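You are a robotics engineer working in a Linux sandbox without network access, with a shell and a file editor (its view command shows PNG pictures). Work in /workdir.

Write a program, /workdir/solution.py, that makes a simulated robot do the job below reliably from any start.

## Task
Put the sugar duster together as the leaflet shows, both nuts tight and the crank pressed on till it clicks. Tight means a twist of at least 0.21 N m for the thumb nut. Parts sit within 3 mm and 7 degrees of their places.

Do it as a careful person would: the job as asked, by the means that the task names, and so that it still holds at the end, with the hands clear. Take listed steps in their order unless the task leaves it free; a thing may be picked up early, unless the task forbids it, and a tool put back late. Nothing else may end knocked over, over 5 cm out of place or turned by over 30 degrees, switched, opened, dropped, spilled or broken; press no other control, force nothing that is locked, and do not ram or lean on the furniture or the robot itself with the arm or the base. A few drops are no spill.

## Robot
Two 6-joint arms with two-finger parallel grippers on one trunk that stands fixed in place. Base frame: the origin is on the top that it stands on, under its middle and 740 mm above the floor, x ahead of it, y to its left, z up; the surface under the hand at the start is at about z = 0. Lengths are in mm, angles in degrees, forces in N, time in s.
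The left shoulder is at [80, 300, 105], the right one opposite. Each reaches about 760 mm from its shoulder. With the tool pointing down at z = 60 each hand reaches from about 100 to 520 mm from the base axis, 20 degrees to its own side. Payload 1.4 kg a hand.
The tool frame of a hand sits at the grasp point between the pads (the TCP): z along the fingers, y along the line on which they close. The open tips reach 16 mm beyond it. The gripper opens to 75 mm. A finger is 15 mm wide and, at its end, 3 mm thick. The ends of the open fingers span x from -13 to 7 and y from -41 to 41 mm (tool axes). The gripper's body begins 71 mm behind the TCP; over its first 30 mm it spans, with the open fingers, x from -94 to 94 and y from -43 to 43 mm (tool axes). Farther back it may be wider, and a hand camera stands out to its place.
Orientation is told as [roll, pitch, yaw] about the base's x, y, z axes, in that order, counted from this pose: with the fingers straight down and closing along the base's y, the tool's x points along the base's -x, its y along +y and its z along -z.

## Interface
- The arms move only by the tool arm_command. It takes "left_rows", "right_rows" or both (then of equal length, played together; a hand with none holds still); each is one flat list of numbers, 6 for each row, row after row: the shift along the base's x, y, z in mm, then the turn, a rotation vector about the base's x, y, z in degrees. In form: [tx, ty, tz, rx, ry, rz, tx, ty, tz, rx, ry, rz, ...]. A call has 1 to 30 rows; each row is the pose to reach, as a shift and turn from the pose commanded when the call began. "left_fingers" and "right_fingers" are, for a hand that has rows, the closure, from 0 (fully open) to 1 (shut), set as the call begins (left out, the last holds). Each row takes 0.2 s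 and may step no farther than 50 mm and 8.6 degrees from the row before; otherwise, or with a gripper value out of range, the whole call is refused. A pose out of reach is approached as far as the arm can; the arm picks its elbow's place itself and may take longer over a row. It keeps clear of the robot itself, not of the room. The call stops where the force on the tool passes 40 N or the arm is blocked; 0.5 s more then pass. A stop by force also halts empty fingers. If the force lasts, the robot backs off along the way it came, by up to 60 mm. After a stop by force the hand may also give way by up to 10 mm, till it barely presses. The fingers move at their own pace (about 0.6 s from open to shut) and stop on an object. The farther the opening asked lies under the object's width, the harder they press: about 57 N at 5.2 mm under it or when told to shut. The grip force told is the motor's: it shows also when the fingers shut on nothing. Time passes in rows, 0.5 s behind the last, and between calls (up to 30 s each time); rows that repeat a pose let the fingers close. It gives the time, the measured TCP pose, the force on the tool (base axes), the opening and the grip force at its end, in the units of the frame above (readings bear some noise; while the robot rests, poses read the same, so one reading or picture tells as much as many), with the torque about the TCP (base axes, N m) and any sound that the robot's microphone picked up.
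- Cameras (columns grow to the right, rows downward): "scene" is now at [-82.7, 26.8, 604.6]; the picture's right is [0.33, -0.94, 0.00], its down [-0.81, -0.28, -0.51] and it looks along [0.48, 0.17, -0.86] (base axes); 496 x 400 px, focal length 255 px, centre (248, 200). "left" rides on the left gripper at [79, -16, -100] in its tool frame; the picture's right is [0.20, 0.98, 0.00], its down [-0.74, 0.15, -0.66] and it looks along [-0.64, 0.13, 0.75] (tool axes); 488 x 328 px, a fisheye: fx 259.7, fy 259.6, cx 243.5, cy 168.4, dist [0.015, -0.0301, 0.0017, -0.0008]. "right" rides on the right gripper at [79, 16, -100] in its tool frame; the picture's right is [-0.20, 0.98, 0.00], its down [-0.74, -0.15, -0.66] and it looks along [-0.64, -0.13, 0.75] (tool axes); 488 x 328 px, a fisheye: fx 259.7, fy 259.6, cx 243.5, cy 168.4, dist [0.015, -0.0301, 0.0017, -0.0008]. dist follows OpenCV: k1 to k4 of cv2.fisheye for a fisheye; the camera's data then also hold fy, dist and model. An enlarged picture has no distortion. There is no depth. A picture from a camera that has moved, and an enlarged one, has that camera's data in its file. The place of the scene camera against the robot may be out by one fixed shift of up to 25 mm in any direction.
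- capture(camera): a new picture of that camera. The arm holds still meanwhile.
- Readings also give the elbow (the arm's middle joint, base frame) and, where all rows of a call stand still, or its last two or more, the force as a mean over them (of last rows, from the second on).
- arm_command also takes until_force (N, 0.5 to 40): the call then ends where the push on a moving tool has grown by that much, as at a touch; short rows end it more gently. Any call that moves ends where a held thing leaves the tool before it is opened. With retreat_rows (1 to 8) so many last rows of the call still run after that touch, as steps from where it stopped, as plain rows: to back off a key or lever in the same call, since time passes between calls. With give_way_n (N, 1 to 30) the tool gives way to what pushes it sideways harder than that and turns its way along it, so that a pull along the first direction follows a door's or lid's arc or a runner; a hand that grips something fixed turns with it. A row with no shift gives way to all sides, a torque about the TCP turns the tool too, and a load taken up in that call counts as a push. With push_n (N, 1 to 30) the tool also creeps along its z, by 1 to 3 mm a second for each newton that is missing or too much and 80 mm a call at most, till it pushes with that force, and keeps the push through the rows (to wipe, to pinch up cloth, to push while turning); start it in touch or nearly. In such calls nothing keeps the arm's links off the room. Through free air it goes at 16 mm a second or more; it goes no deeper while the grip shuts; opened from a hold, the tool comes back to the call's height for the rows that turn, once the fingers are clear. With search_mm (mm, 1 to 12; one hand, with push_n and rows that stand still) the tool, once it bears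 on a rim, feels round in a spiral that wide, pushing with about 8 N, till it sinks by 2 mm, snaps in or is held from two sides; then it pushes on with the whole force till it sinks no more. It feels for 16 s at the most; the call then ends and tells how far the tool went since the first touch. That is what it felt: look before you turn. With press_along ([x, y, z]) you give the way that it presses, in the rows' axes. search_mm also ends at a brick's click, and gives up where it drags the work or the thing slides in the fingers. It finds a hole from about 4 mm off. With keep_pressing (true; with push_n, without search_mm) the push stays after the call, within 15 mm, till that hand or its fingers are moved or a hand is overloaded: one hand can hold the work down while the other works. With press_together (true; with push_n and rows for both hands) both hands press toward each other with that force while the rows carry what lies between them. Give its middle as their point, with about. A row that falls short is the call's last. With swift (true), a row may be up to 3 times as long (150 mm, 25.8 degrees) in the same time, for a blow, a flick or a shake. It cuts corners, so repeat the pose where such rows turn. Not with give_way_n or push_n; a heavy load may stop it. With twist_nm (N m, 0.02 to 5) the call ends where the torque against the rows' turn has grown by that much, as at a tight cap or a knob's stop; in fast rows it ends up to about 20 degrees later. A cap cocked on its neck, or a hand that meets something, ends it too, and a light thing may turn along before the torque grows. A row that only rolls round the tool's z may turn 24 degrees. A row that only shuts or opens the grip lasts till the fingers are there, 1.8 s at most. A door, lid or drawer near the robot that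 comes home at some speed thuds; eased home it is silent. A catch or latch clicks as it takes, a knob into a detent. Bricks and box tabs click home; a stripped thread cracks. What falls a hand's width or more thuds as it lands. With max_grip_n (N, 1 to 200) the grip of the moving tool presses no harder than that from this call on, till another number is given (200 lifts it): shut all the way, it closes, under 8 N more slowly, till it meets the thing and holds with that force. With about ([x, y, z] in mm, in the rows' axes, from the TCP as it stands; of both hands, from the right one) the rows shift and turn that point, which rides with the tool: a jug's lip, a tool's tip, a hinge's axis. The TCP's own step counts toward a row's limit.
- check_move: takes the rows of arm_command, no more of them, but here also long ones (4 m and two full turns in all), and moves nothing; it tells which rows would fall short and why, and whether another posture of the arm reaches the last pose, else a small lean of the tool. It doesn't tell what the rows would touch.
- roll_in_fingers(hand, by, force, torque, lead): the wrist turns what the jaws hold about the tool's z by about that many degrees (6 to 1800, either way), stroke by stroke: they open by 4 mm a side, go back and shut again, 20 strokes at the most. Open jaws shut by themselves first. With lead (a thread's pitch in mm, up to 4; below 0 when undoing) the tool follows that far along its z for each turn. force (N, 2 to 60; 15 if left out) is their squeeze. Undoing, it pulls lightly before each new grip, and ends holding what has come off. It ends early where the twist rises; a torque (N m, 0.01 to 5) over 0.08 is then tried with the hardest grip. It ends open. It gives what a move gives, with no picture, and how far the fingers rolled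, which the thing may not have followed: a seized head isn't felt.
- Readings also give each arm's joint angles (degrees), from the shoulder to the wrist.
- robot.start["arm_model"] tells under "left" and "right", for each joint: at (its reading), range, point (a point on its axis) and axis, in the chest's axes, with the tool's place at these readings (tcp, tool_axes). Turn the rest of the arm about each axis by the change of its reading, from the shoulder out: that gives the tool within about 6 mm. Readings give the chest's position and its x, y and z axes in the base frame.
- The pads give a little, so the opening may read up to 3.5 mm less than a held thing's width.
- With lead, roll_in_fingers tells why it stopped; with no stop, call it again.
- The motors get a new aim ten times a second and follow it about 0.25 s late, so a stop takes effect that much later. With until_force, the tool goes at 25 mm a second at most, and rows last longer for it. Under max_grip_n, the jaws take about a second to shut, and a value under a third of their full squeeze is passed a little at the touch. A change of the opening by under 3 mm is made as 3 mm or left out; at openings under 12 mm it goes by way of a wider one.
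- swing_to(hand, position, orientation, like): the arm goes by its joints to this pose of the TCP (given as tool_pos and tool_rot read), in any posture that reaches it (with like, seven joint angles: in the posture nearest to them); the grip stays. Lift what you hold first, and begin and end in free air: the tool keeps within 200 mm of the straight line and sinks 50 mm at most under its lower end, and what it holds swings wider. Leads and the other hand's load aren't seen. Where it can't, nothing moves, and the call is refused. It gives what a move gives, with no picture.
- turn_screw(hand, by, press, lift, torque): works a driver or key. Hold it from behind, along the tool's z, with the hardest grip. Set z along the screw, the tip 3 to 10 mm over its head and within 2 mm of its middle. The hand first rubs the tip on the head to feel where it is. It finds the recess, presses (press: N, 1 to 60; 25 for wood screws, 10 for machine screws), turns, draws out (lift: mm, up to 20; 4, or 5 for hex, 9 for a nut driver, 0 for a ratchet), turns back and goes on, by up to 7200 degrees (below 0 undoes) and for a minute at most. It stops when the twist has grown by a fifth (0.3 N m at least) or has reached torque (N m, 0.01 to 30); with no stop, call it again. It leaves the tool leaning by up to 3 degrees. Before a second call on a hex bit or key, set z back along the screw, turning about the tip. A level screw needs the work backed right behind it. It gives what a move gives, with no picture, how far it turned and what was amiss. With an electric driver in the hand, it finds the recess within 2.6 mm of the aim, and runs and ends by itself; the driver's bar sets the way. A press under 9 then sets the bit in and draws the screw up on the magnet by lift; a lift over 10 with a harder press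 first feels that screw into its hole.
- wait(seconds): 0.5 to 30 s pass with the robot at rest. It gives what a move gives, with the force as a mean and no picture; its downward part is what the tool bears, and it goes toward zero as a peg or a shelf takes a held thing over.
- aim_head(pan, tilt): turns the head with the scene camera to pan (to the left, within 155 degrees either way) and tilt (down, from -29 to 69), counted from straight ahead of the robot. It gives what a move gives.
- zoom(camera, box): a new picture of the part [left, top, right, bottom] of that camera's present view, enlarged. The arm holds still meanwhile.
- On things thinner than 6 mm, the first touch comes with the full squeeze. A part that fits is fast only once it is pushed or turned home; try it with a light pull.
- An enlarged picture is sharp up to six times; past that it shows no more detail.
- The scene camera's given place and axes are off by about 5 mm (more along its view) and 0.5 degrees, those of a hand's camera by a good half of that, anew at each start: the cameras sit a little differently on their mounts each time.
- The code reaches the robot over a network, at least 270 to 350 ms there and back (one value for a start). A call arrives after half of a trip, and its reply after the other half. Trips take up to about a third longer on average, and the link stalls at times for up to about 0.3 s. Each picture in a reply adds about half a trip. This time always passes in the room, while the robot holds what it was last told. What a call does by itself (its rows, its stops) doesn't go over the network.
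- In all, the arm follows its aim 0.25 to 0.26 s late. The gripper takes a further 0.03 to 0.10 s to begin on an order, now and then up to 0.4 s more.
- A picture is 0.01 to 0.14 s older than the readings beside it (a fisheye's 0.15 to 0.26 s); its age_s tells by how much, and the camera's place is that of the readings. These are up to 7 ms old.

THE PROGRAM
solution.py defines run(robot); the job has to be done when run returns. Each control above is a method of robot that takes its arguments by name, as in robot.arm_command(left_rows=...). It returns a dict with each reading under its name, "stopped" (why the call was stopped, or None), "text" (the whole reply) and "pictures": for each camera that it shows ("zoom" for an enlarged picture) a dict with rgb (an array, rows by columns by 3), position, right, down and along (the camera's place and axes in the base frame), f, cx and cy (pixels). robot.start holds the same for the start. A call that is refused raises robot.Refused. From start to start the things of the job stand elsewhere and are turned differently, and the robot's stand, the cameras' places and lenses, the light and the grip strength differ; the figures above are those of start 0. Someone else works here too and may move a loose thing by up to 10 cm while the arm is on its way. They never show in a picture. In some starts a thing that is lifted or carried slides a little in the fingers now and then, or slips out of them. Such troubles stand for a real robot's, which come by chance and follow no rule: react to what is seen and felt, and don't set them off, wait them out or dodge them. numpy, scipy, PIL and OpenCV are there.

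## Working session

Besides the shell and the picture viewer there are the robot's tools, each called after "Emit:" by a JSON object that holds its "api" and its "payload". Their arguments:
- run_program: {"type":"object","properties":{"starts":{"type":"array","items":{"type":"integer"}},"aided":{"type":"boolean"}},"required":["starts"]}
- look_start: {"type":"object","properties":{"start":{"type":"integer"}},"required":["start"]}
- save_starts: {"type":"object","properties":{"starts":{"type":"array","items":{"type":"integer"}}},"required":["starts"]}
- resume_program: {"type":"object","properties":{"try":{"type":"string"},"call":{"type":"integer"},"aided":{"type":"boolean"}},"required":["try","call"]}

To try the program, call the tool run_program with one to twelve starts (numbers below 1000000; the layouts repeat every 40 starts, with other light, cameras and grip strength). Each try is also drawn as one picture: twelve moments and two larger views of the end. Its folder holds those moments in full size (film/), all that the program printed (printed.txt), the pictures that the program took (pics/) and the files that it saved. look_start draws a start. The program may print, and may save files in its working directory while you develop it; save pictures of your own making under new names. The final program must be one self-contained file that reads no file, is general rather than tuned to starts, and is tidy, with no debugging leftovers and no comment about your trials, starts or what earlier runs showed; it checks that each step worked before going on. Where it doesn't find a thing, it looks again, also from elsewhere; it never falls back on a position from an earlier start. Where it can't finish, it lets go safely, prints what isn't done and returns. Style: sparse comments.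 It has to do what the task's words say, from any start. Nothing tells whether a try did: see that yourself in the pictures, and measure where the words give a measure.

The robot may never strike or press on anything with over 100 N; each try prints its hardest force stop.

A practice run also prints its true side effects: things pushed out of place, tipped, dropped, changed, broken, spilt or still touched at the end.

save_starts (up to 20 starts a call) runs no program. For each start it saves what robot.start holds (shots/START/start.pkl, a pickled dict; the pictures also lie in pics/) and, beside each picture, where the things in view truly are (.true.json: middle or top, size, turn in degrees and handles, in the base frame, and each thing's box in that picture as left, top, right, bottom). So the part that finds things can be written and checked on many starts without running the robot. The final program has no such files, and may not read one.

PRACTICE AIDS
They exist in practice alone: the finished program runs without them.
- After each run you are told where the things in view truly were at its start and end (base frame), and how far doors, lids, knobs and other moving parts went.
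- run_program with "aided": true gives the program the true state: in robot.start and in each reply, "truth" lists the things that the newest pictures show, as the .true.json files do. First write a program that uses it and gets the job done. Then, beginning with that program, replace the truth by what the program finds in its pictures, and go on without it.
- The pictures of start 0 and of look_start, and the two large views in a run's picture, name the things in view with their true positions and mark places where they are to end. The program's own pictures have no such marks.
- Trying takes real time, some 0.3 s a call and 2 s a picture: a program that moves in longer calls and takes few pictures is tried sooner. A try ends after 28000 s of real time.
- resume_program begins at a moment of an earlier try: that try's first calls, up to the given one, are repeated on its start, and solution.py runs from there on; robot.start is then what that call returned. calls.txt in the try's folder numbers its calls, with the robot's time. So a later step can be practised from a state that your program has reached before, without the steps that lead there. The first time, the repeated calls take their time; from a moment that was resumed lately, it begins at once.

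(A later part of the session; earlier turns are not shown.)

```bash
cd /workdir; cat src/i_hands.py src/g_plan.py
```

```text
# ---------------------------------------------------------------- picking up and putting down

TILTS = (15, 8, 22, 0, 27, 31, 35, 39, -8, 43, 45.5, 48, -16, -24, -31)
STEEP_TILTS = (-38, 52, -45, 56, -50, 60)  # for tall parts far away, and to stand up one that lies


@dataclass
class Target:
    """Poses at which a part may end, and those relative to its end that it has to pass."""
    seats: list
    passes: list


@dataclass
class Plan:
    cost: float
    arm: Arm
    grip: Grip
    tool: np.ndarray  # in the frame of the part
    opening: float
    pick_turn: float
    seat: np.ndarray

    def hold(self, thing):
        """The part's pose, turned by its symmetry as the hand is to take it."""
        if thing.tumbled():
            return spun(thing.T, self.pick_turn)
        return upright(*(apply(thing.T, self.grip.at) - self.grip.at), yaw_of(thing.T) + self.pick_turn)


@dataclass
class Load:
    thing: Thing
    plan: Plan
    origin: np.ndarray
    T: np.ndarray  # in the frame of the tool

    def held(self):
        return 2.5 < self.plan.arm.opening < self.plan.grip.width + 1

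    def held_well(self):
        return self.held() and self.plan.arm.opening > self.plan.grip.width - 7


def turns(kind):
    return np.arange(0, 360, kind.symmetry or 15)


def hover_height(thing, grip):
    return thing.box()[:, 2].max() - apply(thing.T, grip.at)[2] + 26


class Hands(Bench):
    def __init__(self, robot):
        super().__init__(robot)
        self.trying, self.failed = None, []  # tool poses of grips

    def plan(self, thing, target, arms, limit=np.inf, staying=0, but=()):
        """The best way for one hand to take the thing to the target, if one costs less than the limit."""
        kind, best, stand = thing.kind, None, self.grounded(thing)
        others = [t for t in self.things() if t is not thing and t not in but]
        for arm, grip, tilt in itertools.product(arms, kind.grips, TILTS + STEEP_TILTS):
            for azimuth in grip.azimuths:
                G = grip.tool(azimuth, tilt)
                cost = grip.price + .12 * abs(tilt - 15) + 1.2 * max(abs(tilt) - 39, 0) + .05 * abs(wrap(azimuth, 180))
                if cost > limit or tilt < 8 and azimuth % 180:
                    continue
                place = stance_costs(arm, [[S @ P @ G for P in target.passes] for S in target.seats],
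                                     (grip.width, min(grip.width + 9, 75)), others)
                cost += place.min()
                for room, price in ((18, 0), (9, 5)):
                    if cost + price >= limit:
                        break
                    opening, up = min(grip.width + room, 75), hover_height(Thing(kind, stand), grip)
                    stances = [[raised(spun(stand, a) @ G, h) for h in (0, up / 2, up)] for a in turns(kind)]
                    pick = stance_costs(arm, stances, (grip.width, opening), others) + cost + price
                    pick += [60 * s[0][2, 1] ** 2 * thing.tumbled() for s in stances]
                    pick += [sum(12 * (norm(logm(inv(T) @ s[0])) < 22) for T in self.failed) for s in stances]
                    pick += staying * np.array([min(norm(logm(inv(arm.tool()) @ s[2])[3:]), 30) for s in stances])
                    if pick.min() < limit:
                        limit = pick.min()
                        best = Plan(limit, arm, grip, G, opening, turns(kind)[pick.argmin()], target.seats[place.argmin()])
        return best

    def spot(self, arm, view, thing, doubt):
        """Corrects a standing thing's pose by the view, and tells whether it is there."""
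        if thing.tumbled():
            match = fit_freely(view, thing, self.covers(arm, [thing]), doubt / 5)
        else:
            cov = spread(doubt, doubt, 1.5, .3, .3, thing.kind.yaw_doubt(doubt))
            match = Fit(view, [(thing.kind.shape, pose())], thing.T, cov, self.covers(arm, [thing])).best()
        log('  spot', thing.kind.name, '%.2f/%d' % (match.share, match.count), logm(inv(thing.T) @ match.T))
        if match.found(.5, 25):
            thing.T = match.T
        return match.found(.5, 25)

    def look_round(self, arm, thing):
        """Corrects the poses of the thing, its neighbours and its tray."""
        view = arm.look(thing.box(45))
        if not self.spot(arm, view, thing, 7) and not self.inspect(arm, thing):
            self.loose.remove(thing)
            raise Trouble(f'the {thing.kind.name} is not where it was seen')
        self.furnish(thing)
        for other in self.loose:
            if other is not thing and norm((other.T - thing.T)[:2, 3]) < other.kind.radius + thing.kind.radius + 45:
                self.spot(arm, view, other, 4)
        for tray in self.trays.values():
            if tray.distance(thing.T[None, :3, 3])[0] < thing.kind.radius + 45:
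                self.see_tray(tray, [view], 3, arm)

    def hover(self, thing, plan):
        up = hover_height(thing, plan.grip)
        self.travel(plan.arm, plan.arm.joints(raised(plan.hold(thing), up) @ plan.tool), opening=plan.opening)

    def close_in(self, thing, plan):
        """Comes down from the hover till the open fingers stand round the thing."""
        arm, kind, G = plan.arm, thing.kind, inv(plan.tool)
        up, weights = hover_height(thing, plan.grip), [.6, .6, .6, .4, .4, .5 if kind.symmetry or thing.tumbled() else .1]
        arm.slide(raised(plan.hold(thing), up - 15) @ plan.tool, 4)
        if not self.spot(arm, arm.look(thing.box(6)), thing, 2):
            raise Trouble(f'the {kind.name} is not where it was seen')
        arm.approach(G, raised(plan.hold(thing), up - 19), weights, 2)
        if up > 30:
            arm.slide(raised(plan.hold(thing), 5) @ plan.tool, 5)
        arm.approach(G, plan.hold(thing), weights)
        log('  at grip', arm.miss(G, plan.hold(thing)))

    def take(self, thing, target, plan):
        """Picks the thing up, by the plan or one that is better after a close look."""
        self.last, self.trying = thing, plan.hold(thing) @ plan.tool
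        self.hover(thing, plan)
        self.look_round(plan.arm, thing)
        plan = self.plan(thing, target, [plan.arm], staying=.2)
        if not plan:
            raise Trouble(f'the {thing.kind.name} cannot be taken as planned')
        arm, kind = plan.arm, thing.kind
        self.trying = plan.hold(thing) @ plan.tool
        log(kind.name, arm.hand, 'cost %.1f' % plan.cost, 'tilt %.0f' % lean_of(plan.tool @ pose(R=DOWN)), plan.opening, arm.reply['time_s'])
        if norm(logm(inv(arm.tool()) @ self.trying)[3:]) > 5 or abs(arm.opening - plan.opening) > 3:
            self.hover(thing, plan)
        self.close_in(thing, plan)
        origin = spun(thing.T, plan.pick_turn)
        twist = yaw_of(inv(origin) @ arm.tool() @ inv(plan.tool)) if kind.flats else 0
        load = Load(thing, plan, origin, inv(arm.tool()) @ spun(origin, twist))
        arm.grip(0, max_grip_n=kind.squeeze)
        log('  opening', arm.opening, plan.grip.width)
        if not load.held_well():
            arm.grip(plan.opening, max_grip_n=200)
            raise Trouble(f'the {kind.name} was not caught')
        self.load = load
        self.loose.remove(thing)
        arm.slide(raised(arm.tool(), 32 if thing.T[2, 3] < 13 else max(32, target.passes[1][2, 3])), 5)
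        self.see_load(2)

    def see_load(self, doubt=1., view=None):
        """Corrects the load's pose in the hand, where it may have slid, even to its very end."""
        load, arm, kind = self.load, self.load.plan.arm, self.load.thing.kind
        thing, squashed = load.thing, np.diag([1 + kind.squash / 2, 1 - kind.squash, 1, 1])
        slid = inv(load.plan.tool) @ pose((0, 0, min(load.plan.grip.at[2] + 10 - kind.height, 0)))
        guesses = [(doubt, view, load.T), (6, None, load.T), (9, None, slid)]
        for doubt, view, T in guesses if load.held_well() else guesses[::-1]:
            thing.T = arm.tool() @ T
            if not load.held():
                break
            view, square_set = view or arm.look(thing.box(2 + 3 * doubt)), kind.flats and load.held_well()
            cov = spread(*[1.5 * doubt] * 3, doubt, 1.5 * doubt, .1 if square_set else kind.yaw_doubt(1.5 * doubt))
            match = Fit(view, [(kind.shape, squashed)], thing.T, cov, self.covers(arm, [thing])).best(.7, 5)
            log('  load %.2f/%d' % (match.share, match.count), logm(inv(thing.T) @ match.T))
            if match.share > .55:
                thing.T, load.T = match.T, inv(arm.tool()) @ match.T
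                if load.held_well():
                    return
                break
        raise Trouble(f'the {kind.name} has slipped')

    def let_go(self, thing, plan):
        plan.arm.relax(min(plan.grip.width + 9, 75))
        plan.arm.slide(raised(plan.arm.tool(), hover_height(thing, plan.grip) - 8), 5)

    def free_spots(self, kind):
        """Bare places between the arms, those within easy reach of both first."""
        self.park_idle()
        view, spots = self.head_view(0, 60), []
        for x, y in itertools.product(range(130, 480, 20), range(-260, 261, 20)):
            T = upright(x, y, self.ground_at(upright(x, y, 0)))
            disc = np.vstack([Thing(kind, T).box(border)[::2] for border in np.linspace(-kind.radius, 20, 6)])
            room = min(t.distance(disc + [0, 0, 4]).min() for t in self.things())
            if room > 3 and T[2, 3] < 5 and view.inside(view.pixels(disc)).all():
                cost = max(norm((T - arm.root)[:2, 3]) for arm in self.arms) - 2 * min(room, 20)
                spots.append((cost, T, view.tints(disc)))
        usual = {z: np.median(np.vstack([tints for _, T, tints in spots if T[2, 3] == z]), axis=0)
                 for z in {T[2, 3] for _, T, _ in spots}}
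        return [T for _, T, tints in sorted(spots, key=lambda spot: spot[0])
                if np.mean(norm(tints - usual[T[2, 3]], axis=1) < .1) > .95]

    def can_lift(self, thing, but=()):
        return self.plan(thing, Target([raised(spun(self.grounded(thing), a), 20) for a in turns(thing.kind)], [pose()]), self.arms, but=but)

    def relay(self, thing, target, limit):
        """Sets the thing down where a hand can take it on to the target for less than the limit, if there is a way."""
        kind, tried = thing.kind, []
        for spot in self.free_spots(kind) if self.can_lift(thing) else []:
            if len(tried) > 11 or any(norm((spot - T)[:2, 3]) < 45 for T in tried):
                continue
            tried.append(spot)
            rests = [spun(spot, a) for a in range(0, kind.symmetry or 1, 30)]
            if target:
                rests = [T for T in rests if self.plan(Thing(kind, T), target, self.arms, limit, but=[thing])]
            rest = Target([spun(T, a) for T in rests for a in turns(kind)], [pose(), pose((0, 0, 24))])
            plan = rest.seats and self.plan(thing, rest, self.arms, limit + 30)
            if plan:
                log('relay', kind.name, spot[:3, 3])
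                self.take(thing, rest, plan)
                self.put_down(self.load.plan.seat)
                return True
        return False

    def make_room(self, thing):
        """Moves a neighbour away that keeps the hands from the thing."""
        for other in sorted(self.loose, key=lambda t: thing.distance(t.box()).min()):
            if other is not thing and thing.distance(other.box()).min() < 120 and self.can_lift(thing, [other]):
                if self.relay(other, None, 25):
                    return

    def put_down(self, T):
        load, arm = self.load, self.load.plan.arm
        self.travel(arm, arm.joints(raised(T, 24) @ inv(load.T)))
        try:
            self.see_load()
        except Trouble:
            if not load.held():
                raise
        arm.slide(raised(T, 6) @ inv(load.T), 4)
        arm.approach(load.T, raised(T, 3), [.1, .1, .3, .5, .5, .05], 2)
        arm.slide(raised(T, -3) @ inv(load.T), 2, learn=False)
        log('  put down', arm.miss(load.T, T))
        load.thing.T, self.load = T, None
        self.loose.append(load.thing)
        self.let_go(load.thing, load.plan)
        self.spot(arm, arm.look(load.thing.box(8)), load.thing, 3)

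    def set_aside(self):
        """Puts the load back where it came from, or else on a bare place."""
        load, arm, kind = self.load, self.load.plan.arm, self.load.thing.kind
        stood_free = kind is not COLUMN and load.origin[2, 3] < 13 and lean_of(load.origin) < 6
        for back in [True, False] if stood_free else [False]:
            spots = [load.origin] if back else self.free_spots(kind)[:40]
            rests = [spun(upright(*T[:3, 3], yaw_of(T)), a) for T in spots for a in turns(kind)]
            costs = stance_costs(arm, [[raised(T, h) @ inv(load.T) for h in (1, 24)] for T in rests],
                                 (arm.opening, min(arm.opening + 10, 75)), self.things())
            if np.isfinite(costs).any():
                return self.put_down(rests[costs.argmin()])
        raise Trouble(f'there is no place to put the {kind.name} down')

    def fetch(self, thing, target):
        """Gets the thing into a hand that can bring it to the target."""
        plan = self.plan(thing, target, self.arms)
        awkward = plan and (thing.tumbled() or lean_of(plan.tool @ pose(R=DOWN)) > 50)
        if (not plan or awkward) and self.relay(thing, target, 20 if plan else 40):
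            plan = self.plan(thing, target, self.arms)
        if plan:
            return self.take(thing, target, plan)
        arm = self.nearest_first(thing.middle())[0]
        if self.stand_over(arm, thing.middle()):
            self.look_round(arm, thing)
        if not self.can_lift(thing):
            self.make_room(thing)
        raise Trouble(f'no hand can take the {thing.kind.name} to its place')


# ---------------------------------------------------------------- keeping clear

def finger_points():
    top, points = finger(1), []
    for k in np.linspace(0, 2, 15):
        i = min(int(k ** 1.5 / 2 ** .5), 1)
        ring = top[4 * i:4 * i + 4] + (k ** 1.5 / 2 ** .5 - i) * (top[4 * i + 4:4 * i + 8] - top[4 * i:4 * i + 4])
        for a, b in ((0, 2), (1, 3)):
            points += list(np.linspace(ring[a], ring[b], 2 + int(norm(ring[a] - ring[b]) / 14)))
    return np.array(points)


FINGER_POINTS = finger_points()
HAND_BALLS = np.array([(x, y, -78, 23) for x in (-80, -56, -32, -8) for y in (-28, 0, 28)]
                      + [(-44, 0, -115, 36), (-44, 0, -160, 40), (-82, 0, -105, 22)])
CAMERA_BALLS = np.array([(86, -17, -109, 23)] + [(x, -12, -115, 13) for x in (-5, 15, 35, 55)])
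RISES = [(0, 0), (-4, -2), (-2, -8), (-8, -4), (0, -18), (-14, -5), (-12, -14), (0, -35), (-24, -4), (-24, -18),
         (-12, -35), (-40, 0), (-40, -20)]  # of shoulder and elbow
PEDESTAL = Hull(np.r_[corners(24, 110, 0), corners(24, 110, 56), corners(54, 54, 62)])


def hand_balls(arm, T, opening, load=None):
    """The hand at this pose, and the points of its load, as rows of centre and radius."""
    fingers = np.c_[FINGER_POINTS + [0, opening / 2, 0], np.zeros(len(FINGER_POINTS))]
    hand = [fingers, fingers * [1, -1, 1, 1], HAND_BALLS, CAMERA_BALLS * [1, arm.side, 1, 1]]
    hand = np.vstack(hand if load is None else hand + [np.c_[load, np.zeros(len(load))]])
    return np.c_[apply(T, hand[:, :3]), hand[:, 3]]


def link_balls(arm, q):
    _, P, hinges = arm.chain(q + arm.errors[:6])
    centres = [*np.linspace(P[2], P[3], 6), P[4] + 62 * arm.side * hinges[4] + .3 * (P[3] - P[4])]
    return np.c_[centres + arm.errors[6:9], np.full(len(centres), 50)]


def balls(arm, q, opening, load=None):
    return np.r_[hand_balls(arm, arm.tool(q), opening, load), link_balls(arm, q)]


def own_gap(arm, q, opening):
    """How much nearer to its upper arm and to either shoulder the robot would let the hand come."""
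    if q[2] < 115 and q[0] < 55:
        return 99
    T, P, _ = arm.chain(q)
    hand, along = hand_balls(arm, T, opening), (P[2] - P[1]) / 264
    side = np.array([1, np.sign(T[1, 3]) * arm.side, 1])
    C = hand[:, :3] - P[1]
    gaps = [norm(hand[:, :3] * side - P[1], axis=1) - 49, PEDESTAL.distance(hand[:, :3] * side - arm.root[:3, 3]),
            norm(C - np.outer(np.clip(C @ along, 0, 264), along), axis=1) - 40]
    return (gaps - .7 * hand[:, 3]).min()


def clearances(sets, things, most=20):
    """The least distance of each set of balls to the table and to each of the things."""
    B = np.array(sets)
    flat = B.reshape(-1, 4)
    gaps = np.full((len(things) + 1, len(flat)), float(most))
    gaps[0] = np.minimum(flat[:, 2] - flat[:, 3], most)
    for gap, thing in zip(gaps[1:], things):
        box = thing.box()
        low, high = box.min(0) - most, box.max(0) + most
        near = np.flatnonzero(((flat[:, :3] + flat[:, 3:] > low) & (flat[:, :3] - flat[:, 3:] < high)).all(1))
        if len(near):
            gap[near] = np.minimum(thing.distance(flat[near, :3]) - flat[near, 3], most)
    return gaps.reshape(len(gaps), *B.shape[:2]).min(2).T


def stance_costs(arm, stances, openings, things):
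    """What speaks against each stance: tool poses to pass through, with the fingers working at the first."""
    costs = np.full(len(stances), np.inf)
    joints = [[arm.joints(T, exact=False) for T in stance] for stance in stances]
    leeway = np.array([min(arm.leeway(q) for q in qs) for qs in joints])
    own = np.array([min(own_gap(arm, q, openings[1]) for q in qs) if spare > 3 else 0 for qs, spare in zip(joints, leeway)])
    able = np.flatnonzero(own > 7)
    if len(able):
        sweep = np.linspace(*openings, 4)[:-1]
        gaps = clearances([np.vstack([hand_balls(arm, T, openings[1]) for T in stances[i]]
                                     + [hand_balls(arm, stances[i][0], opening) for opening in sweep]
                                     + [link_balls(arm, joints[i][0])]) for i in able], things)
        first = np.array([joints[i][0] for i in able])
        costs[able] = (np.where(gaps.min(1) > .8, .25 * (np.maximum(8 - gaps, 0) ** 2).sum(1), np.inf)
                       + .08 * np.maximum(14 - leeway[able], 0) ** 2 + .08 * np.maximum(22 - own[able], 0) ** 2
                       + .03 * np.abs(first[:, 4] - 90) + .01 * np.abs(first[:, 5]))
    return costs


def steps(a, b):
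    n = int(np.ceil(np.abs((b - a) / [3.5, 3.5, 4, 6, 6, 8]).max()))
    return list(np.linspace(a, b, n + 1)[1:])


def route(arm, start, goal, things, opening, load=None, wanted=16):
    """Joint angles from the start to the goal that rise no more than the things ask for, or None."""
    options = []
    for shoulder, elbow in RISES:
        rise = np.array([0, shoulder, elbow, -shoulder - elbow, 0, 0])
        high = [np.clip(q + rise, np.minimum(LOWEST + 4, q), np.maximum(HIGHEST - 4, q)) for q in (start, goal)]
        for way in high, [high[0], goal], [start, high[1]]:
            stops, path = [start, *way, goal], [start]
            for a, b in zip(stops, stops[1:]):
                path += steps(a, b)
            gaps = np.c_[clearances([balls(arm, q, opening, load) for q in path], things),
                         [(own_gap(arm, q, opening) - 4, 10 * arm.leeway(q)) for q in path]]
            easing = np.outer(np.arange(len(path)) - 1, [2.5] * (len(things) + 1) + [0, 0]) - 1
            needed = np.minimum(wanted, np.minimum(gaps[0] + easing, gaps[-1] + easing[::-1]))
            slack = (gaps - needed)[1:-1].min(initial=99)
            if (gaps[1:-1] >= np.minimum(gaps[0] - 1, 0)).all():
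                if slack >= 0:
                    return path[1:]
                options.append((slack, path[1:]))
    return max(options, key=lambda option: option[0], default=(0, None))[1]
```

```bash
cd /workdir; cat src/h_bench.py; cat dev/off.py dev/ed.py
```

```text
# ---------------------------------------------------------------- the bench

FOLDED, PARKED = np.array([0., -30, 105, 10, 90, 0]), np.array([0., -30, 105, -60, 90, 0])
KIT = [RING, PAN, GRID, COLUMN, COLUMN, BRIDGE, NUT, NUT, COLLAR, TUBE, CUP, PADDLE, LID, BUSH, CRANK]
HEAD_AIMS = [(0, 47), (30, 47), (-30, 47), (-38, 68), (0, 68), (38, 68), (52, 47), (-52, 47)]
TRAY_SPOTS = [(40, 0), (-50, 60)]
HIDDEN_SPOTS = [(85, 90), (40, 290), (150, -10), (300, 260), (0, 420), (480, 150), (330, -50), (130, -220)]


def parked(arm):
    return np.abs(arm.q - PARKED).max() < 8


class Bench:
    """What is known of the things on the table, and the ways to look at them."""

    def __init__(self, robot):
        self.robot = robot
        self.arms = [Arm(robot, 'left'), Arm(robot, 'right')]
        self.calibration, self.head_shift = Calibration(self.arms), np.zeros(3)
        self.trunk = [Thing(POST, pose())] + [Thing(SHOULDER, arm.root) for arm in self.arms]
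        self.base, self.room, self.load, self.last, self.tries = None, None, None, None, 0
        self.loose, self.built, self.trays, self.holders, self.views = [], [], {}, [], []

    def furniture(self):
        return [*self.trays.values(), *self.holders, *([self.room] if self.room else [])]

    def things(self):
        return self.trunk + self.furniture() + self.loose + self.built

    def grounded(self, thing):
        """The thing's pose without the error in height and lean that a sighting leaves."""
        ground = self.ground_at(thing.T, thing.kind)
        if thing.tumbled() or abs(thing.T[2, 3] - ground) > 7:
            return thing.T
        return upright(*thing.T[:2, 3], ground, yaw_of(thing.T))

    def covers(self, arm=None, but=()):
        near = self.loose + self.built + self.holders + ([self.load.thing] if self.load else [])
        return (arm.fingers() if arm else []) + [t.item() for t in near if t not in but]

    def move_assembly(self, T):
        shift = T @ inv(self.base.T)
        for thing in self.built:
            thing.T = shift @ thing.T

    def park(self, arm):
        if not parked(arm):
            path = route(arm, arm.q, FOLDED, self.things(), arm.opening) or steps(arm.q, FOLDED)
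            arm.follow(path + steps(FOLDED, PARKED), learn=False)
        if arm.adrift:
            arm.anchor()

    def park_idle(self):
        for arm in self.arms:
            if not self.load or arm is not self.load.plan.arm:
                self.park(arm)

    def travel(self, arm, q, **options):
        self.park(self.arms[1 - self.arms.index(arm)])
        if arm.adrift and not self.load:
            self.park(arm)
        load = self.load and apply(self.load.T, self.load.thing.kind.shape.outline(np.array([0, 0, 999]), 12)[0])
        start = FOLDED if parked(arm) else arm.q
        path = route(arm, start, q, self.things(), options.get('opening', arm.opening), load)
        if path is None:
            raise Trouble('there is no clear way for the arm')
        arm.follow(steps(arm.q, start) + path or [q], hold=3, **options)

    def head_view(self, pan, tilt):
        self.robot.aim_head(pan=float(pan), tilt=float(tilt))
        picture = self.robot.zoom(camera='scene', box=[149, 120, 347, 280])['pictures']['zoom']
        R = axes(picture['right'], picture['down'], picture['along'])
        return View(picture, pose(self.head_shift + picture['position'], R))

    def vantages(self, arm, point, count):
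        """Postures well over the table from which the hand camera has the point in view, lower ones if need be."""
        rng, options = np.random.default_rng(len(self.calibration.sightings) + self.tries), []
        heading = np.degrees(np.arctan2(*(point - arm.root[:3, 3])[1::-1]))
        for width, floor in [(60, 160)] * 2000 + [(120, 130)] * 6000:
            R = tool_axes(heading + rng.uniform(-width, width), rng.uniform(-5, 45)) @ turn(2, rng.uniform(-width, width))
            sight = R @ [rng.uniform(-.45, -.2), rng.uniform(-width, width) / 300, .94] * rng.uniform(240, 420)
            q = arm.joints(pose(point - sight - R @ arm.mount[:3, 3], R), exact=False)
            if arm.leeway(q) < 5 or abs(q[4] - 90) > 55 or abs(q[0]) > 100:
                continue
            upper_arm = np.linspace(arm.root[:3, 3], arm.chain(q)[1][2], 8)
            blocked = norm(np.linspace(point, point - sight, 12)[:, None] - upper_arm, axis=2).min() < 75
            hand = balls(arm, q, 75)
            if (not blocked and hand[:, 2].min() > floor and own_gap(arm, q, 75) > 20
                    and clearances([hand], self.things(), 40).min() > 39):
                options.append(q)
                if len(options) == count:
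                    break
        return options

    def visit(self, arm, options):
        """Goes to the first of the postures that has a clear way, and gives its number."""
        for i, q in enumerate(options[:6]):
            try:
                self.travel(arm, q, opening=75)
                return i
            except Trouble:
                self.park(arm)

    def stand_over(self, arm, point):
        def cost(q):
            return norm(q - arm.q) / 200 + arm.camera(q)[2, 2] + norm(arm.camera(q)[:2, 3] - point[:2]) / 150
        return self.visit(arm, sorted(self.vantages(arm, point, 25), key=cost)) is not None

    def hand_views(self, arm, point, radius):
        return [arm.look(point + corners(radius * .7, radius * .7, 10))] if self.stand_over(arm, point) else []

    def nearest_first(self, point):
        return sorted(self.arms, key=lambda arm: norm(arm.root[:3, 3] - point))

    def calibrate(self, arm):
        """Sights the base from six postures that differ as much as they can."""
        options, seen = self.vantages(arm, self.base.T[:3, 3], 80), []
        for _ in range(min(len(options), 12)):
            middle = np.mean(options, axis=0)
            options.sort(key=lambda q: -norm(q - seen, axis=1).min() if seen else norm(q - middle))
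            choice = self.visit(arm, options)
            if choice is None:
                break
            q = options.pop(choice)
            view = arm.look(apply(self.calibration.base(), corners(125, 75, 14)), .08 if seen else .2)
            if self.calibration.sight(arm, view, arm.fingers()):
                seen.append(q)
            elif self.follow_base():
                self.calibration.base_is_near(self.base.T)
            if len(seen) == 6:
                break
        if len(seen) < 4:
            raise Trouble('the base was not found by the hand camera')

    def head_view_of(self, point):
        x, y, z = point - [-60, 0, 620]
        return self.head_view(np.degrees(np.arctan2(point[1], point[0] + 10)), min(68, np.degrees(np.arctan2(-z, np.hypot(x, y)))))

    def assembly(self):
        """The built parts in the base's frame. Those of the hopper have too much play to go by their edges."""
        return [(t.kind.shape if i <= KIT.index(COLLAR) else Shape(t.kind.shape.solids), inv(self.base.T) @ t.T)
                for i, t in enumerate(self.built)]

    def head_on_base(self):
        self.park_idle()
        view, matches = self.head_view_of(self.base.T[:3, 3]), []
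        for T in [self.base.T] + likely_places(view, BASE, 0, 4):
            T = upright(*T[:2, 3], 0, yaw_of(self.base.T) + wrap(yaw_of(T) - yaw_of(self.base.T), 180))
            matches.append(Fit(view, self.assembly(), T, spread(8, 8, 1, .15, .15, 3)).best())
        return view, max(matches, key=lambda match: match.share * match.count)

    def follow_base(self):
        """Looks for the base with the head, and tells whether it has been moved."""
        _, best = self.head_on_base()
        shift = logm(inv(self.base.T) @ best.T)
        log('follow base %.2f/%d' % (best.share, best.count), shift)
        if best.share < .6 or norm(shift[:2]) < 10 and abs(shift[5]) < 3:
            return False
        self.move_assembly(upright(*best.T[:2, 3], 0, yaw_of(best.T)))
        return True

    def missing(self):
        kinds = list(KIT)
        for thing in self.loose + self.built[1:] + ([self.load.thing] if self.load else []):
            kinds.remove(thing.kind)
        return kinds

    def fits_in(self, thing):
        """Whether a find is a missing part, at a place that nothing else takes up."""
        middle = thing.middle()
        return (thing.kind in self.missing() and all(norm((t.middle() - middle)[:2]) > 24 for t in self.loose)
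                and all(t.distance(middle[None])[0] > 2.5 for t in self.trunk + self.built + [self.room] if t))

    def take_stock(self, views, arm=None):
        """Adds the missing parts that stand in the views."""
        finds = []
        for view, kind in itertools.product(views, set(self.missing())):
            holder = kind is COLUMN and len(self.holders) < 2
            levels = [2.5, 13] if self.last else [12 if kind is BRIDGE else 4 if holder else 2.5]
            finds += find(view, kind, levels, self.covers(arm), holder=holder)
        self.views += views
        for f in sorted(finds, key=Find.doubt):
            thing = f.thing
            standing = abs(thing.T[2, 3] - self.ground_at(thing.T, thing.kind)) < 5
            if f.share > .6 and f.count > 24 and standing and self.fits_in(thing):
                self.loose.append(thing)
                log('found', thing.kind.name, thing.T[:3, 3], '%.2f/%d' % (f.share, f.count))
                self.furnish(thing)

    def fallen(self, views, arm=None):
        """What may be missing parts that lie or lean in the views, on the table or on the assembly, the likeliest first."""
        levels = [3, 27] + [self.built[-1].box()[:, 2].max() - 8] * (len(self.built) > KIT.index(BRIDGE) + 1)
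        covers = self.covers(arm) + [t.item() for t in self.furniture()]
        finds = [f for view in views for kind in set(self.missing()) for f in find_fallen(view, kind, levels, covers)]
        for f in sorted(finds, key=Find.doubt)[:6]:
            log('  fallen?', f.thing.kind.name, f.thing.middle(), lean_of(f.thing.T), '%.2f/%d' % (f.share, f.count), self.fits_in(f.thing))
        return [f.thing for f in sorted(finds, key=Find.doubt) if f.count > 40 and self.fits_in(f.thing)]

    def inspect(self, arm, thing):
        """Corrects the pose of a part that may lie in any way by a close look, and tells whether it is there."""
        view, trial = arm.look(thing.box(14), .03), Thing(thing.kind, thing.T)
        for doubt, firm in (1, .42), (.4, .56):
            match = fit_freely(view, trial, self.covers(arm, [thing]), doubt)
            log('  inspect', thing.kind.name, '%.2f %.2f/%d' % (match.firm, match.share, match.count), logm(inv(trial.T) @ match.T))
            if match.firm < firm or match.count < 90:
                return False
            trial.T = match.T
        P = apply(trial.T, thing.kind.shape.outline(np.array([0, 0, 999]), 4)[0])
        if abs(min(P[:, 2].min(), *(t.distance(P).min() for t in self.things() if t is not thing))) > 12:
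            return False
        thing.T = trial.T
        return True

    def look_at(self, arm, point):
        """Looks with a hand for the missing parts round the point, however they lie."""
        views = self.hand_views(arm, point, 150)
        self.take_stock(views, arm)
        for thing in self.fallen(views, arm)[:4]:
            if self.fits_in(thing) and self.inspect(arm, thing) and self.fits_in(thing):
                self.loose.append(thing)
                log('found', thing.kind.name, thing.T[:3, 3], 'lean', lean_of(thing.T))

    def furnish(self, thing):
        """The bridge shows where its tray and the leaflet are, and so do the columns in their holders."""
        if thing.kind is BRIDGE:
            T = facing_away(upright(*thing.T[:2, 3], 0, yaw_of(thing.T) + 90)) @ pose((-118, 0, 0))
            if not self.room or norm(logm(inv(self.room.T) @ T) * [1, 1, 0, 0, 0, 3]) < 15:
                self.room, self.trays[HOPPER_TRAY] = Thing(ROOM, T), Thing(HOPPER_TRAY, T)
        if thing.kind is COLUMN and len(self.holders) < 2:
            self.holders.append(Thing(HOLDER, upright(*thing.T[:2, 3], 4, yaw_of(thing.T))))
            if len(self.holders) == 2:
                a, b = (t.T[:2, 3] for t in self.holders)
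                T = facing_away(upright(*(a + b) / 2, 0, np.degrees(np.arctan2(*(a - b)[::-1])) + 90))
                self.trays[PAN_TRAY] = Thing(PAN_TRAY, T @ pose((-125, 72.5, 0)))

    def see_tray(self, tray, views, doubt, arm=None):
        cov = spread(doubt, doubt, .5, .02, .02, doubt / 3)
        matches = [Fit(view, [(tray.kind.shape, pose())], tray.T, cov, self.covers(arm)).best(.7, 2) for view in views]
        best = max(matches, key=lambda match: match.share * match.count)
        log('  tray %.2f/%d' % (best.share, best.count), logm(inv(tray.T) @ best.T))
        if best.share > .45 and best.count > 30:
            tray.T = upright(*best.T[:2, 3], 0, yaw_of(best.T))

    def ground_at(self, T, kind=None):
        """The height at which a part stands at this place: on the base, a tray or the table, the bridge on its rests."""
        if (np.abs(apply(inv(self.base.T), T[:3, 3])[:2]) < (125, 75)).all():
            return 14
        if kind is BRIDGE and (not self.room or (np.abs(apply(inv(self.room.T), T[:3, 3])[:2] - (118, 0)) < (20, 45)).all()):
            return 12
        on_tray = any((np.abs(apply(inv(t.T), T[:3, 3])[:2]) < TRAY_SIZES[sort]).all() for sort, t in self.trays.items())
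        return 4 if on_tray else 0

    def search(self):
        """Looks with the hands at the trays and at the places that the head may not see, till no part is missing."""
        spots = [(self.nearest_first(tray.T[:3, 3])[0], apply(tray.T, [x, y, 0]))
                 for x, y in TRAY_SPOTS for tray in self.trays.values()]
        spots += [(arm, apply(arm.root, [x, y * arm.side, 0])) for x, y in HIDDEN_SPOTS for arm in self.arms]
        for arm, point in spots:
            wanted = {kind in (RING, PAN, GRID, COLUMN, NUT) for kind in self.missing()}
            if (arm.side > 0) in wanted and not (self.room and self.room.distance(point[None])[0] < 60):
                log('search', arm.hand, point)
                self.take_stock(self.hand_views(arm, point, 170), arm)

    def settle(self):
        self.views = []
        for thing in self.loose:
            thing.T = self.grounded(thing)

    def look_again(self, point):
        """Looks for the missing parts near the point first, then everywhere."""
        self.park_idle()
        view = self.head_view_of(point * [1, 1, 0])
        self.take_stock([view])
        for arm in self.nearest_first(point):
            if self.missing():
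                self.look_at(arm, point * [1, 1, .4])
        if self.missing():
            self.park_idle()
            self.take_stock([self.head_view(*aim) for aim in HEAD_AIMS])
        for thing in self.fallen([view])[:3]:
            if self.fits_in(thing):
                self.look_at(self.nearest_first(thing.middle())[0], thing.middle())
        if self.tries % 2 == 0:
            self.search()
        self.settle()

    def survey(self):
        self.park_idle()
        for aside, up in (0, 0), (14, 8), (-14, 14):
            views = [self.head_view(pan + aside, tilt - up) for pan, tilt in HEAD_AIMS]
            finds = [f for view in views for f in find(view, BASE, [0], heights=12) if f.share > .65]
            if finds:
                break
        else:
            raise Trouble('the base was not found')
        T = max(finds, key=lambda f: f.share * f.count).thing.T
        self.base = Thing(BASE, upright(*T[:2, 3], 0, yaw_of(T)))
        self.built, self.head_shift[2] = [self.base], -T[2, 3]
        for view in views:
            view.T = raised(view.T, -T[2, 3])
        self.take_stock(views)
        self.calibration.base_is_near(self.base.T)
        for arm in self.arms:
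            self.calibrate(arm)
        shift = pose((self.calibration.base() - self.base.T)[:3, 3])
        log('shift', shift[:3, 3], self.head_shift)
        self.base.T, self.head_shift = self.calibration.base(), self.head_shift + shift[:3, 3]
        for thing in self.loose + self.furniture() + views:
            thing.T = shift @ thing.T
        for thing, arm in zip(self.trunk[1:], self.arms):
            thing.T = arm.root @ expm(arm.errors[6:12])
        self.trunk[0].T = pose(np.mean([arm.errors[6:9] for arm in self.arms], axis=0))
        self.search()
        for tray in self.trays.values():
            self.see_tray(tray, self.views, 6)
        self.settle()


import sys,os,glob,pickle,time
os.makedirs('/tmp/off',exist_ok=True); os.chdir('/tmp/off')
exec(compile(open('/workdir/dev/lib.py').read(),'lib','exec')); exec(compile(open('/workdir/dev/drv.py').read(),'drv','exec'))
def log(*a): print(*a)
def state(run,k=0):
    fs=sorted(glob.glob('/workdir/runs/%s/ck_*.pkl'%run),key=lambda f:float(f.split('ck_')[1][:-4]))
    job=_rich(pickle.load(open(fs[k],'rb')),{}); job.views=[]; return job
def tilt_of(G): return np.degrees(np.arcsin(np.clip(-G[2,0],-1,1)))
def told(p): return p and '%s t%.0f o%.0f c%.1f'%(p.arm.hand[0],tilt_of(p.tool),p.opening,p.cost)
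def why(job,thing,Ts,arm,opening,heights):
    kind=thing.kind; others=[t for t in job.things() if t is not thing]; grip=kind.grips[0]; out=[]
    for tilt in sorted(TILTS):
        best=(-99,'far')
        for T in Ts:
          for az in grip.azimuths:
            G=grip.tool(az,tilt); qs=[arm.joints(raised(T@G,h)) for h in heights]
            if min(arm.leeway(q) for q in qs)>3:
                g=clearances([np.vstack([balls(arm,q,opening) for q in qs]+[balls(arm,qs[0],grip.width)])],others)[0]
                best=max(best,(g.min(),(['table']+[t.kind.name for t in others])[g.argmin()]))
        if best[1]!='far': out.append('%d:%.1f %s'%(tilt,*best))
    print(kind.name,arm.hand,'; '.join(out))
import json
from PIL import Image
def pic(path):
    d=json.load(open(path.replace('.png','.json'))); d['rgb']=np.array(Image.open(path).convert('RGB')); return d
def head(job,path):
    p=pic(path); return View(p,pose(job.head_shift+p['position'],axes(p['right'],p['down'],p['along'])))
def scatter(panels,out='/workdir/m1.png',cols=3,S=360):
    ims=[]
    for x,y,c,label in panels:
        im=np.full((S,S,3),255,np.uint8); x,y=np.array(x,float),np.array(y,float); c=np.zeros(len(x)) if c is None else (np.array(c,float)-min(c))/(np.ptp(c)+1e-9)
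        for a,b,k in zip(x,y,c): cv2.circle(im,(int(20+(S-30)*(a-x.min())/np.ptp(x)),int(S-25-(S-45)*(b-y.min())/np.ptp(y))),2,(int(255*k),0,int(255*(1-k))),-1)
        cv2.putText(im,'%s x %.1f..%.1f y %.1f..%.1f'%(label,x.min(),x.max(),y.min(),y.max()),(2,12),0,.36,(0,0,0),1); cv2.rectangle(im,(0,0),(S-1,S-1),(0,0,0)); ims.append(im)
    while len(ims)%cols: ims.append(ims[0]*0)
    Image.fromarray(np.vstack([np.hstack(ims[i:i+cols]) for i in range(0,len(ims),cols)])).save(out)
def fits(run):
    f=open('/workdir/runs/%s/fits.pk'%run,'rb'); L=[]
    while True:
        try: l=pickle.load(f)
        except Exception: break
        if l['pic']['rgb'] is not None: L.append(l)
    return L
def view(l): return View(dict(l['pic'],rgb=cv2.imdecode(l['pic']['rgb'],1)),l['cam'])
def sub(f,a,b,n=1):
    f='/workdir/src/'+f if '/' not in f else f
    s=open(f).read(); assert s.count(a)>=1,(f,a); open(f,'w').write(s.replace(a,b) if n==0 else s.replace(a,b,n))
def between(f,a,b,new):
    f='/workdir/src/'+f if '/' not in f else f
    s=open(f).read(); i=s.index(a); j=s.index(b,i+1) if b else len(s); open(f,'w').write(s[:i]+new+s[j:])
```

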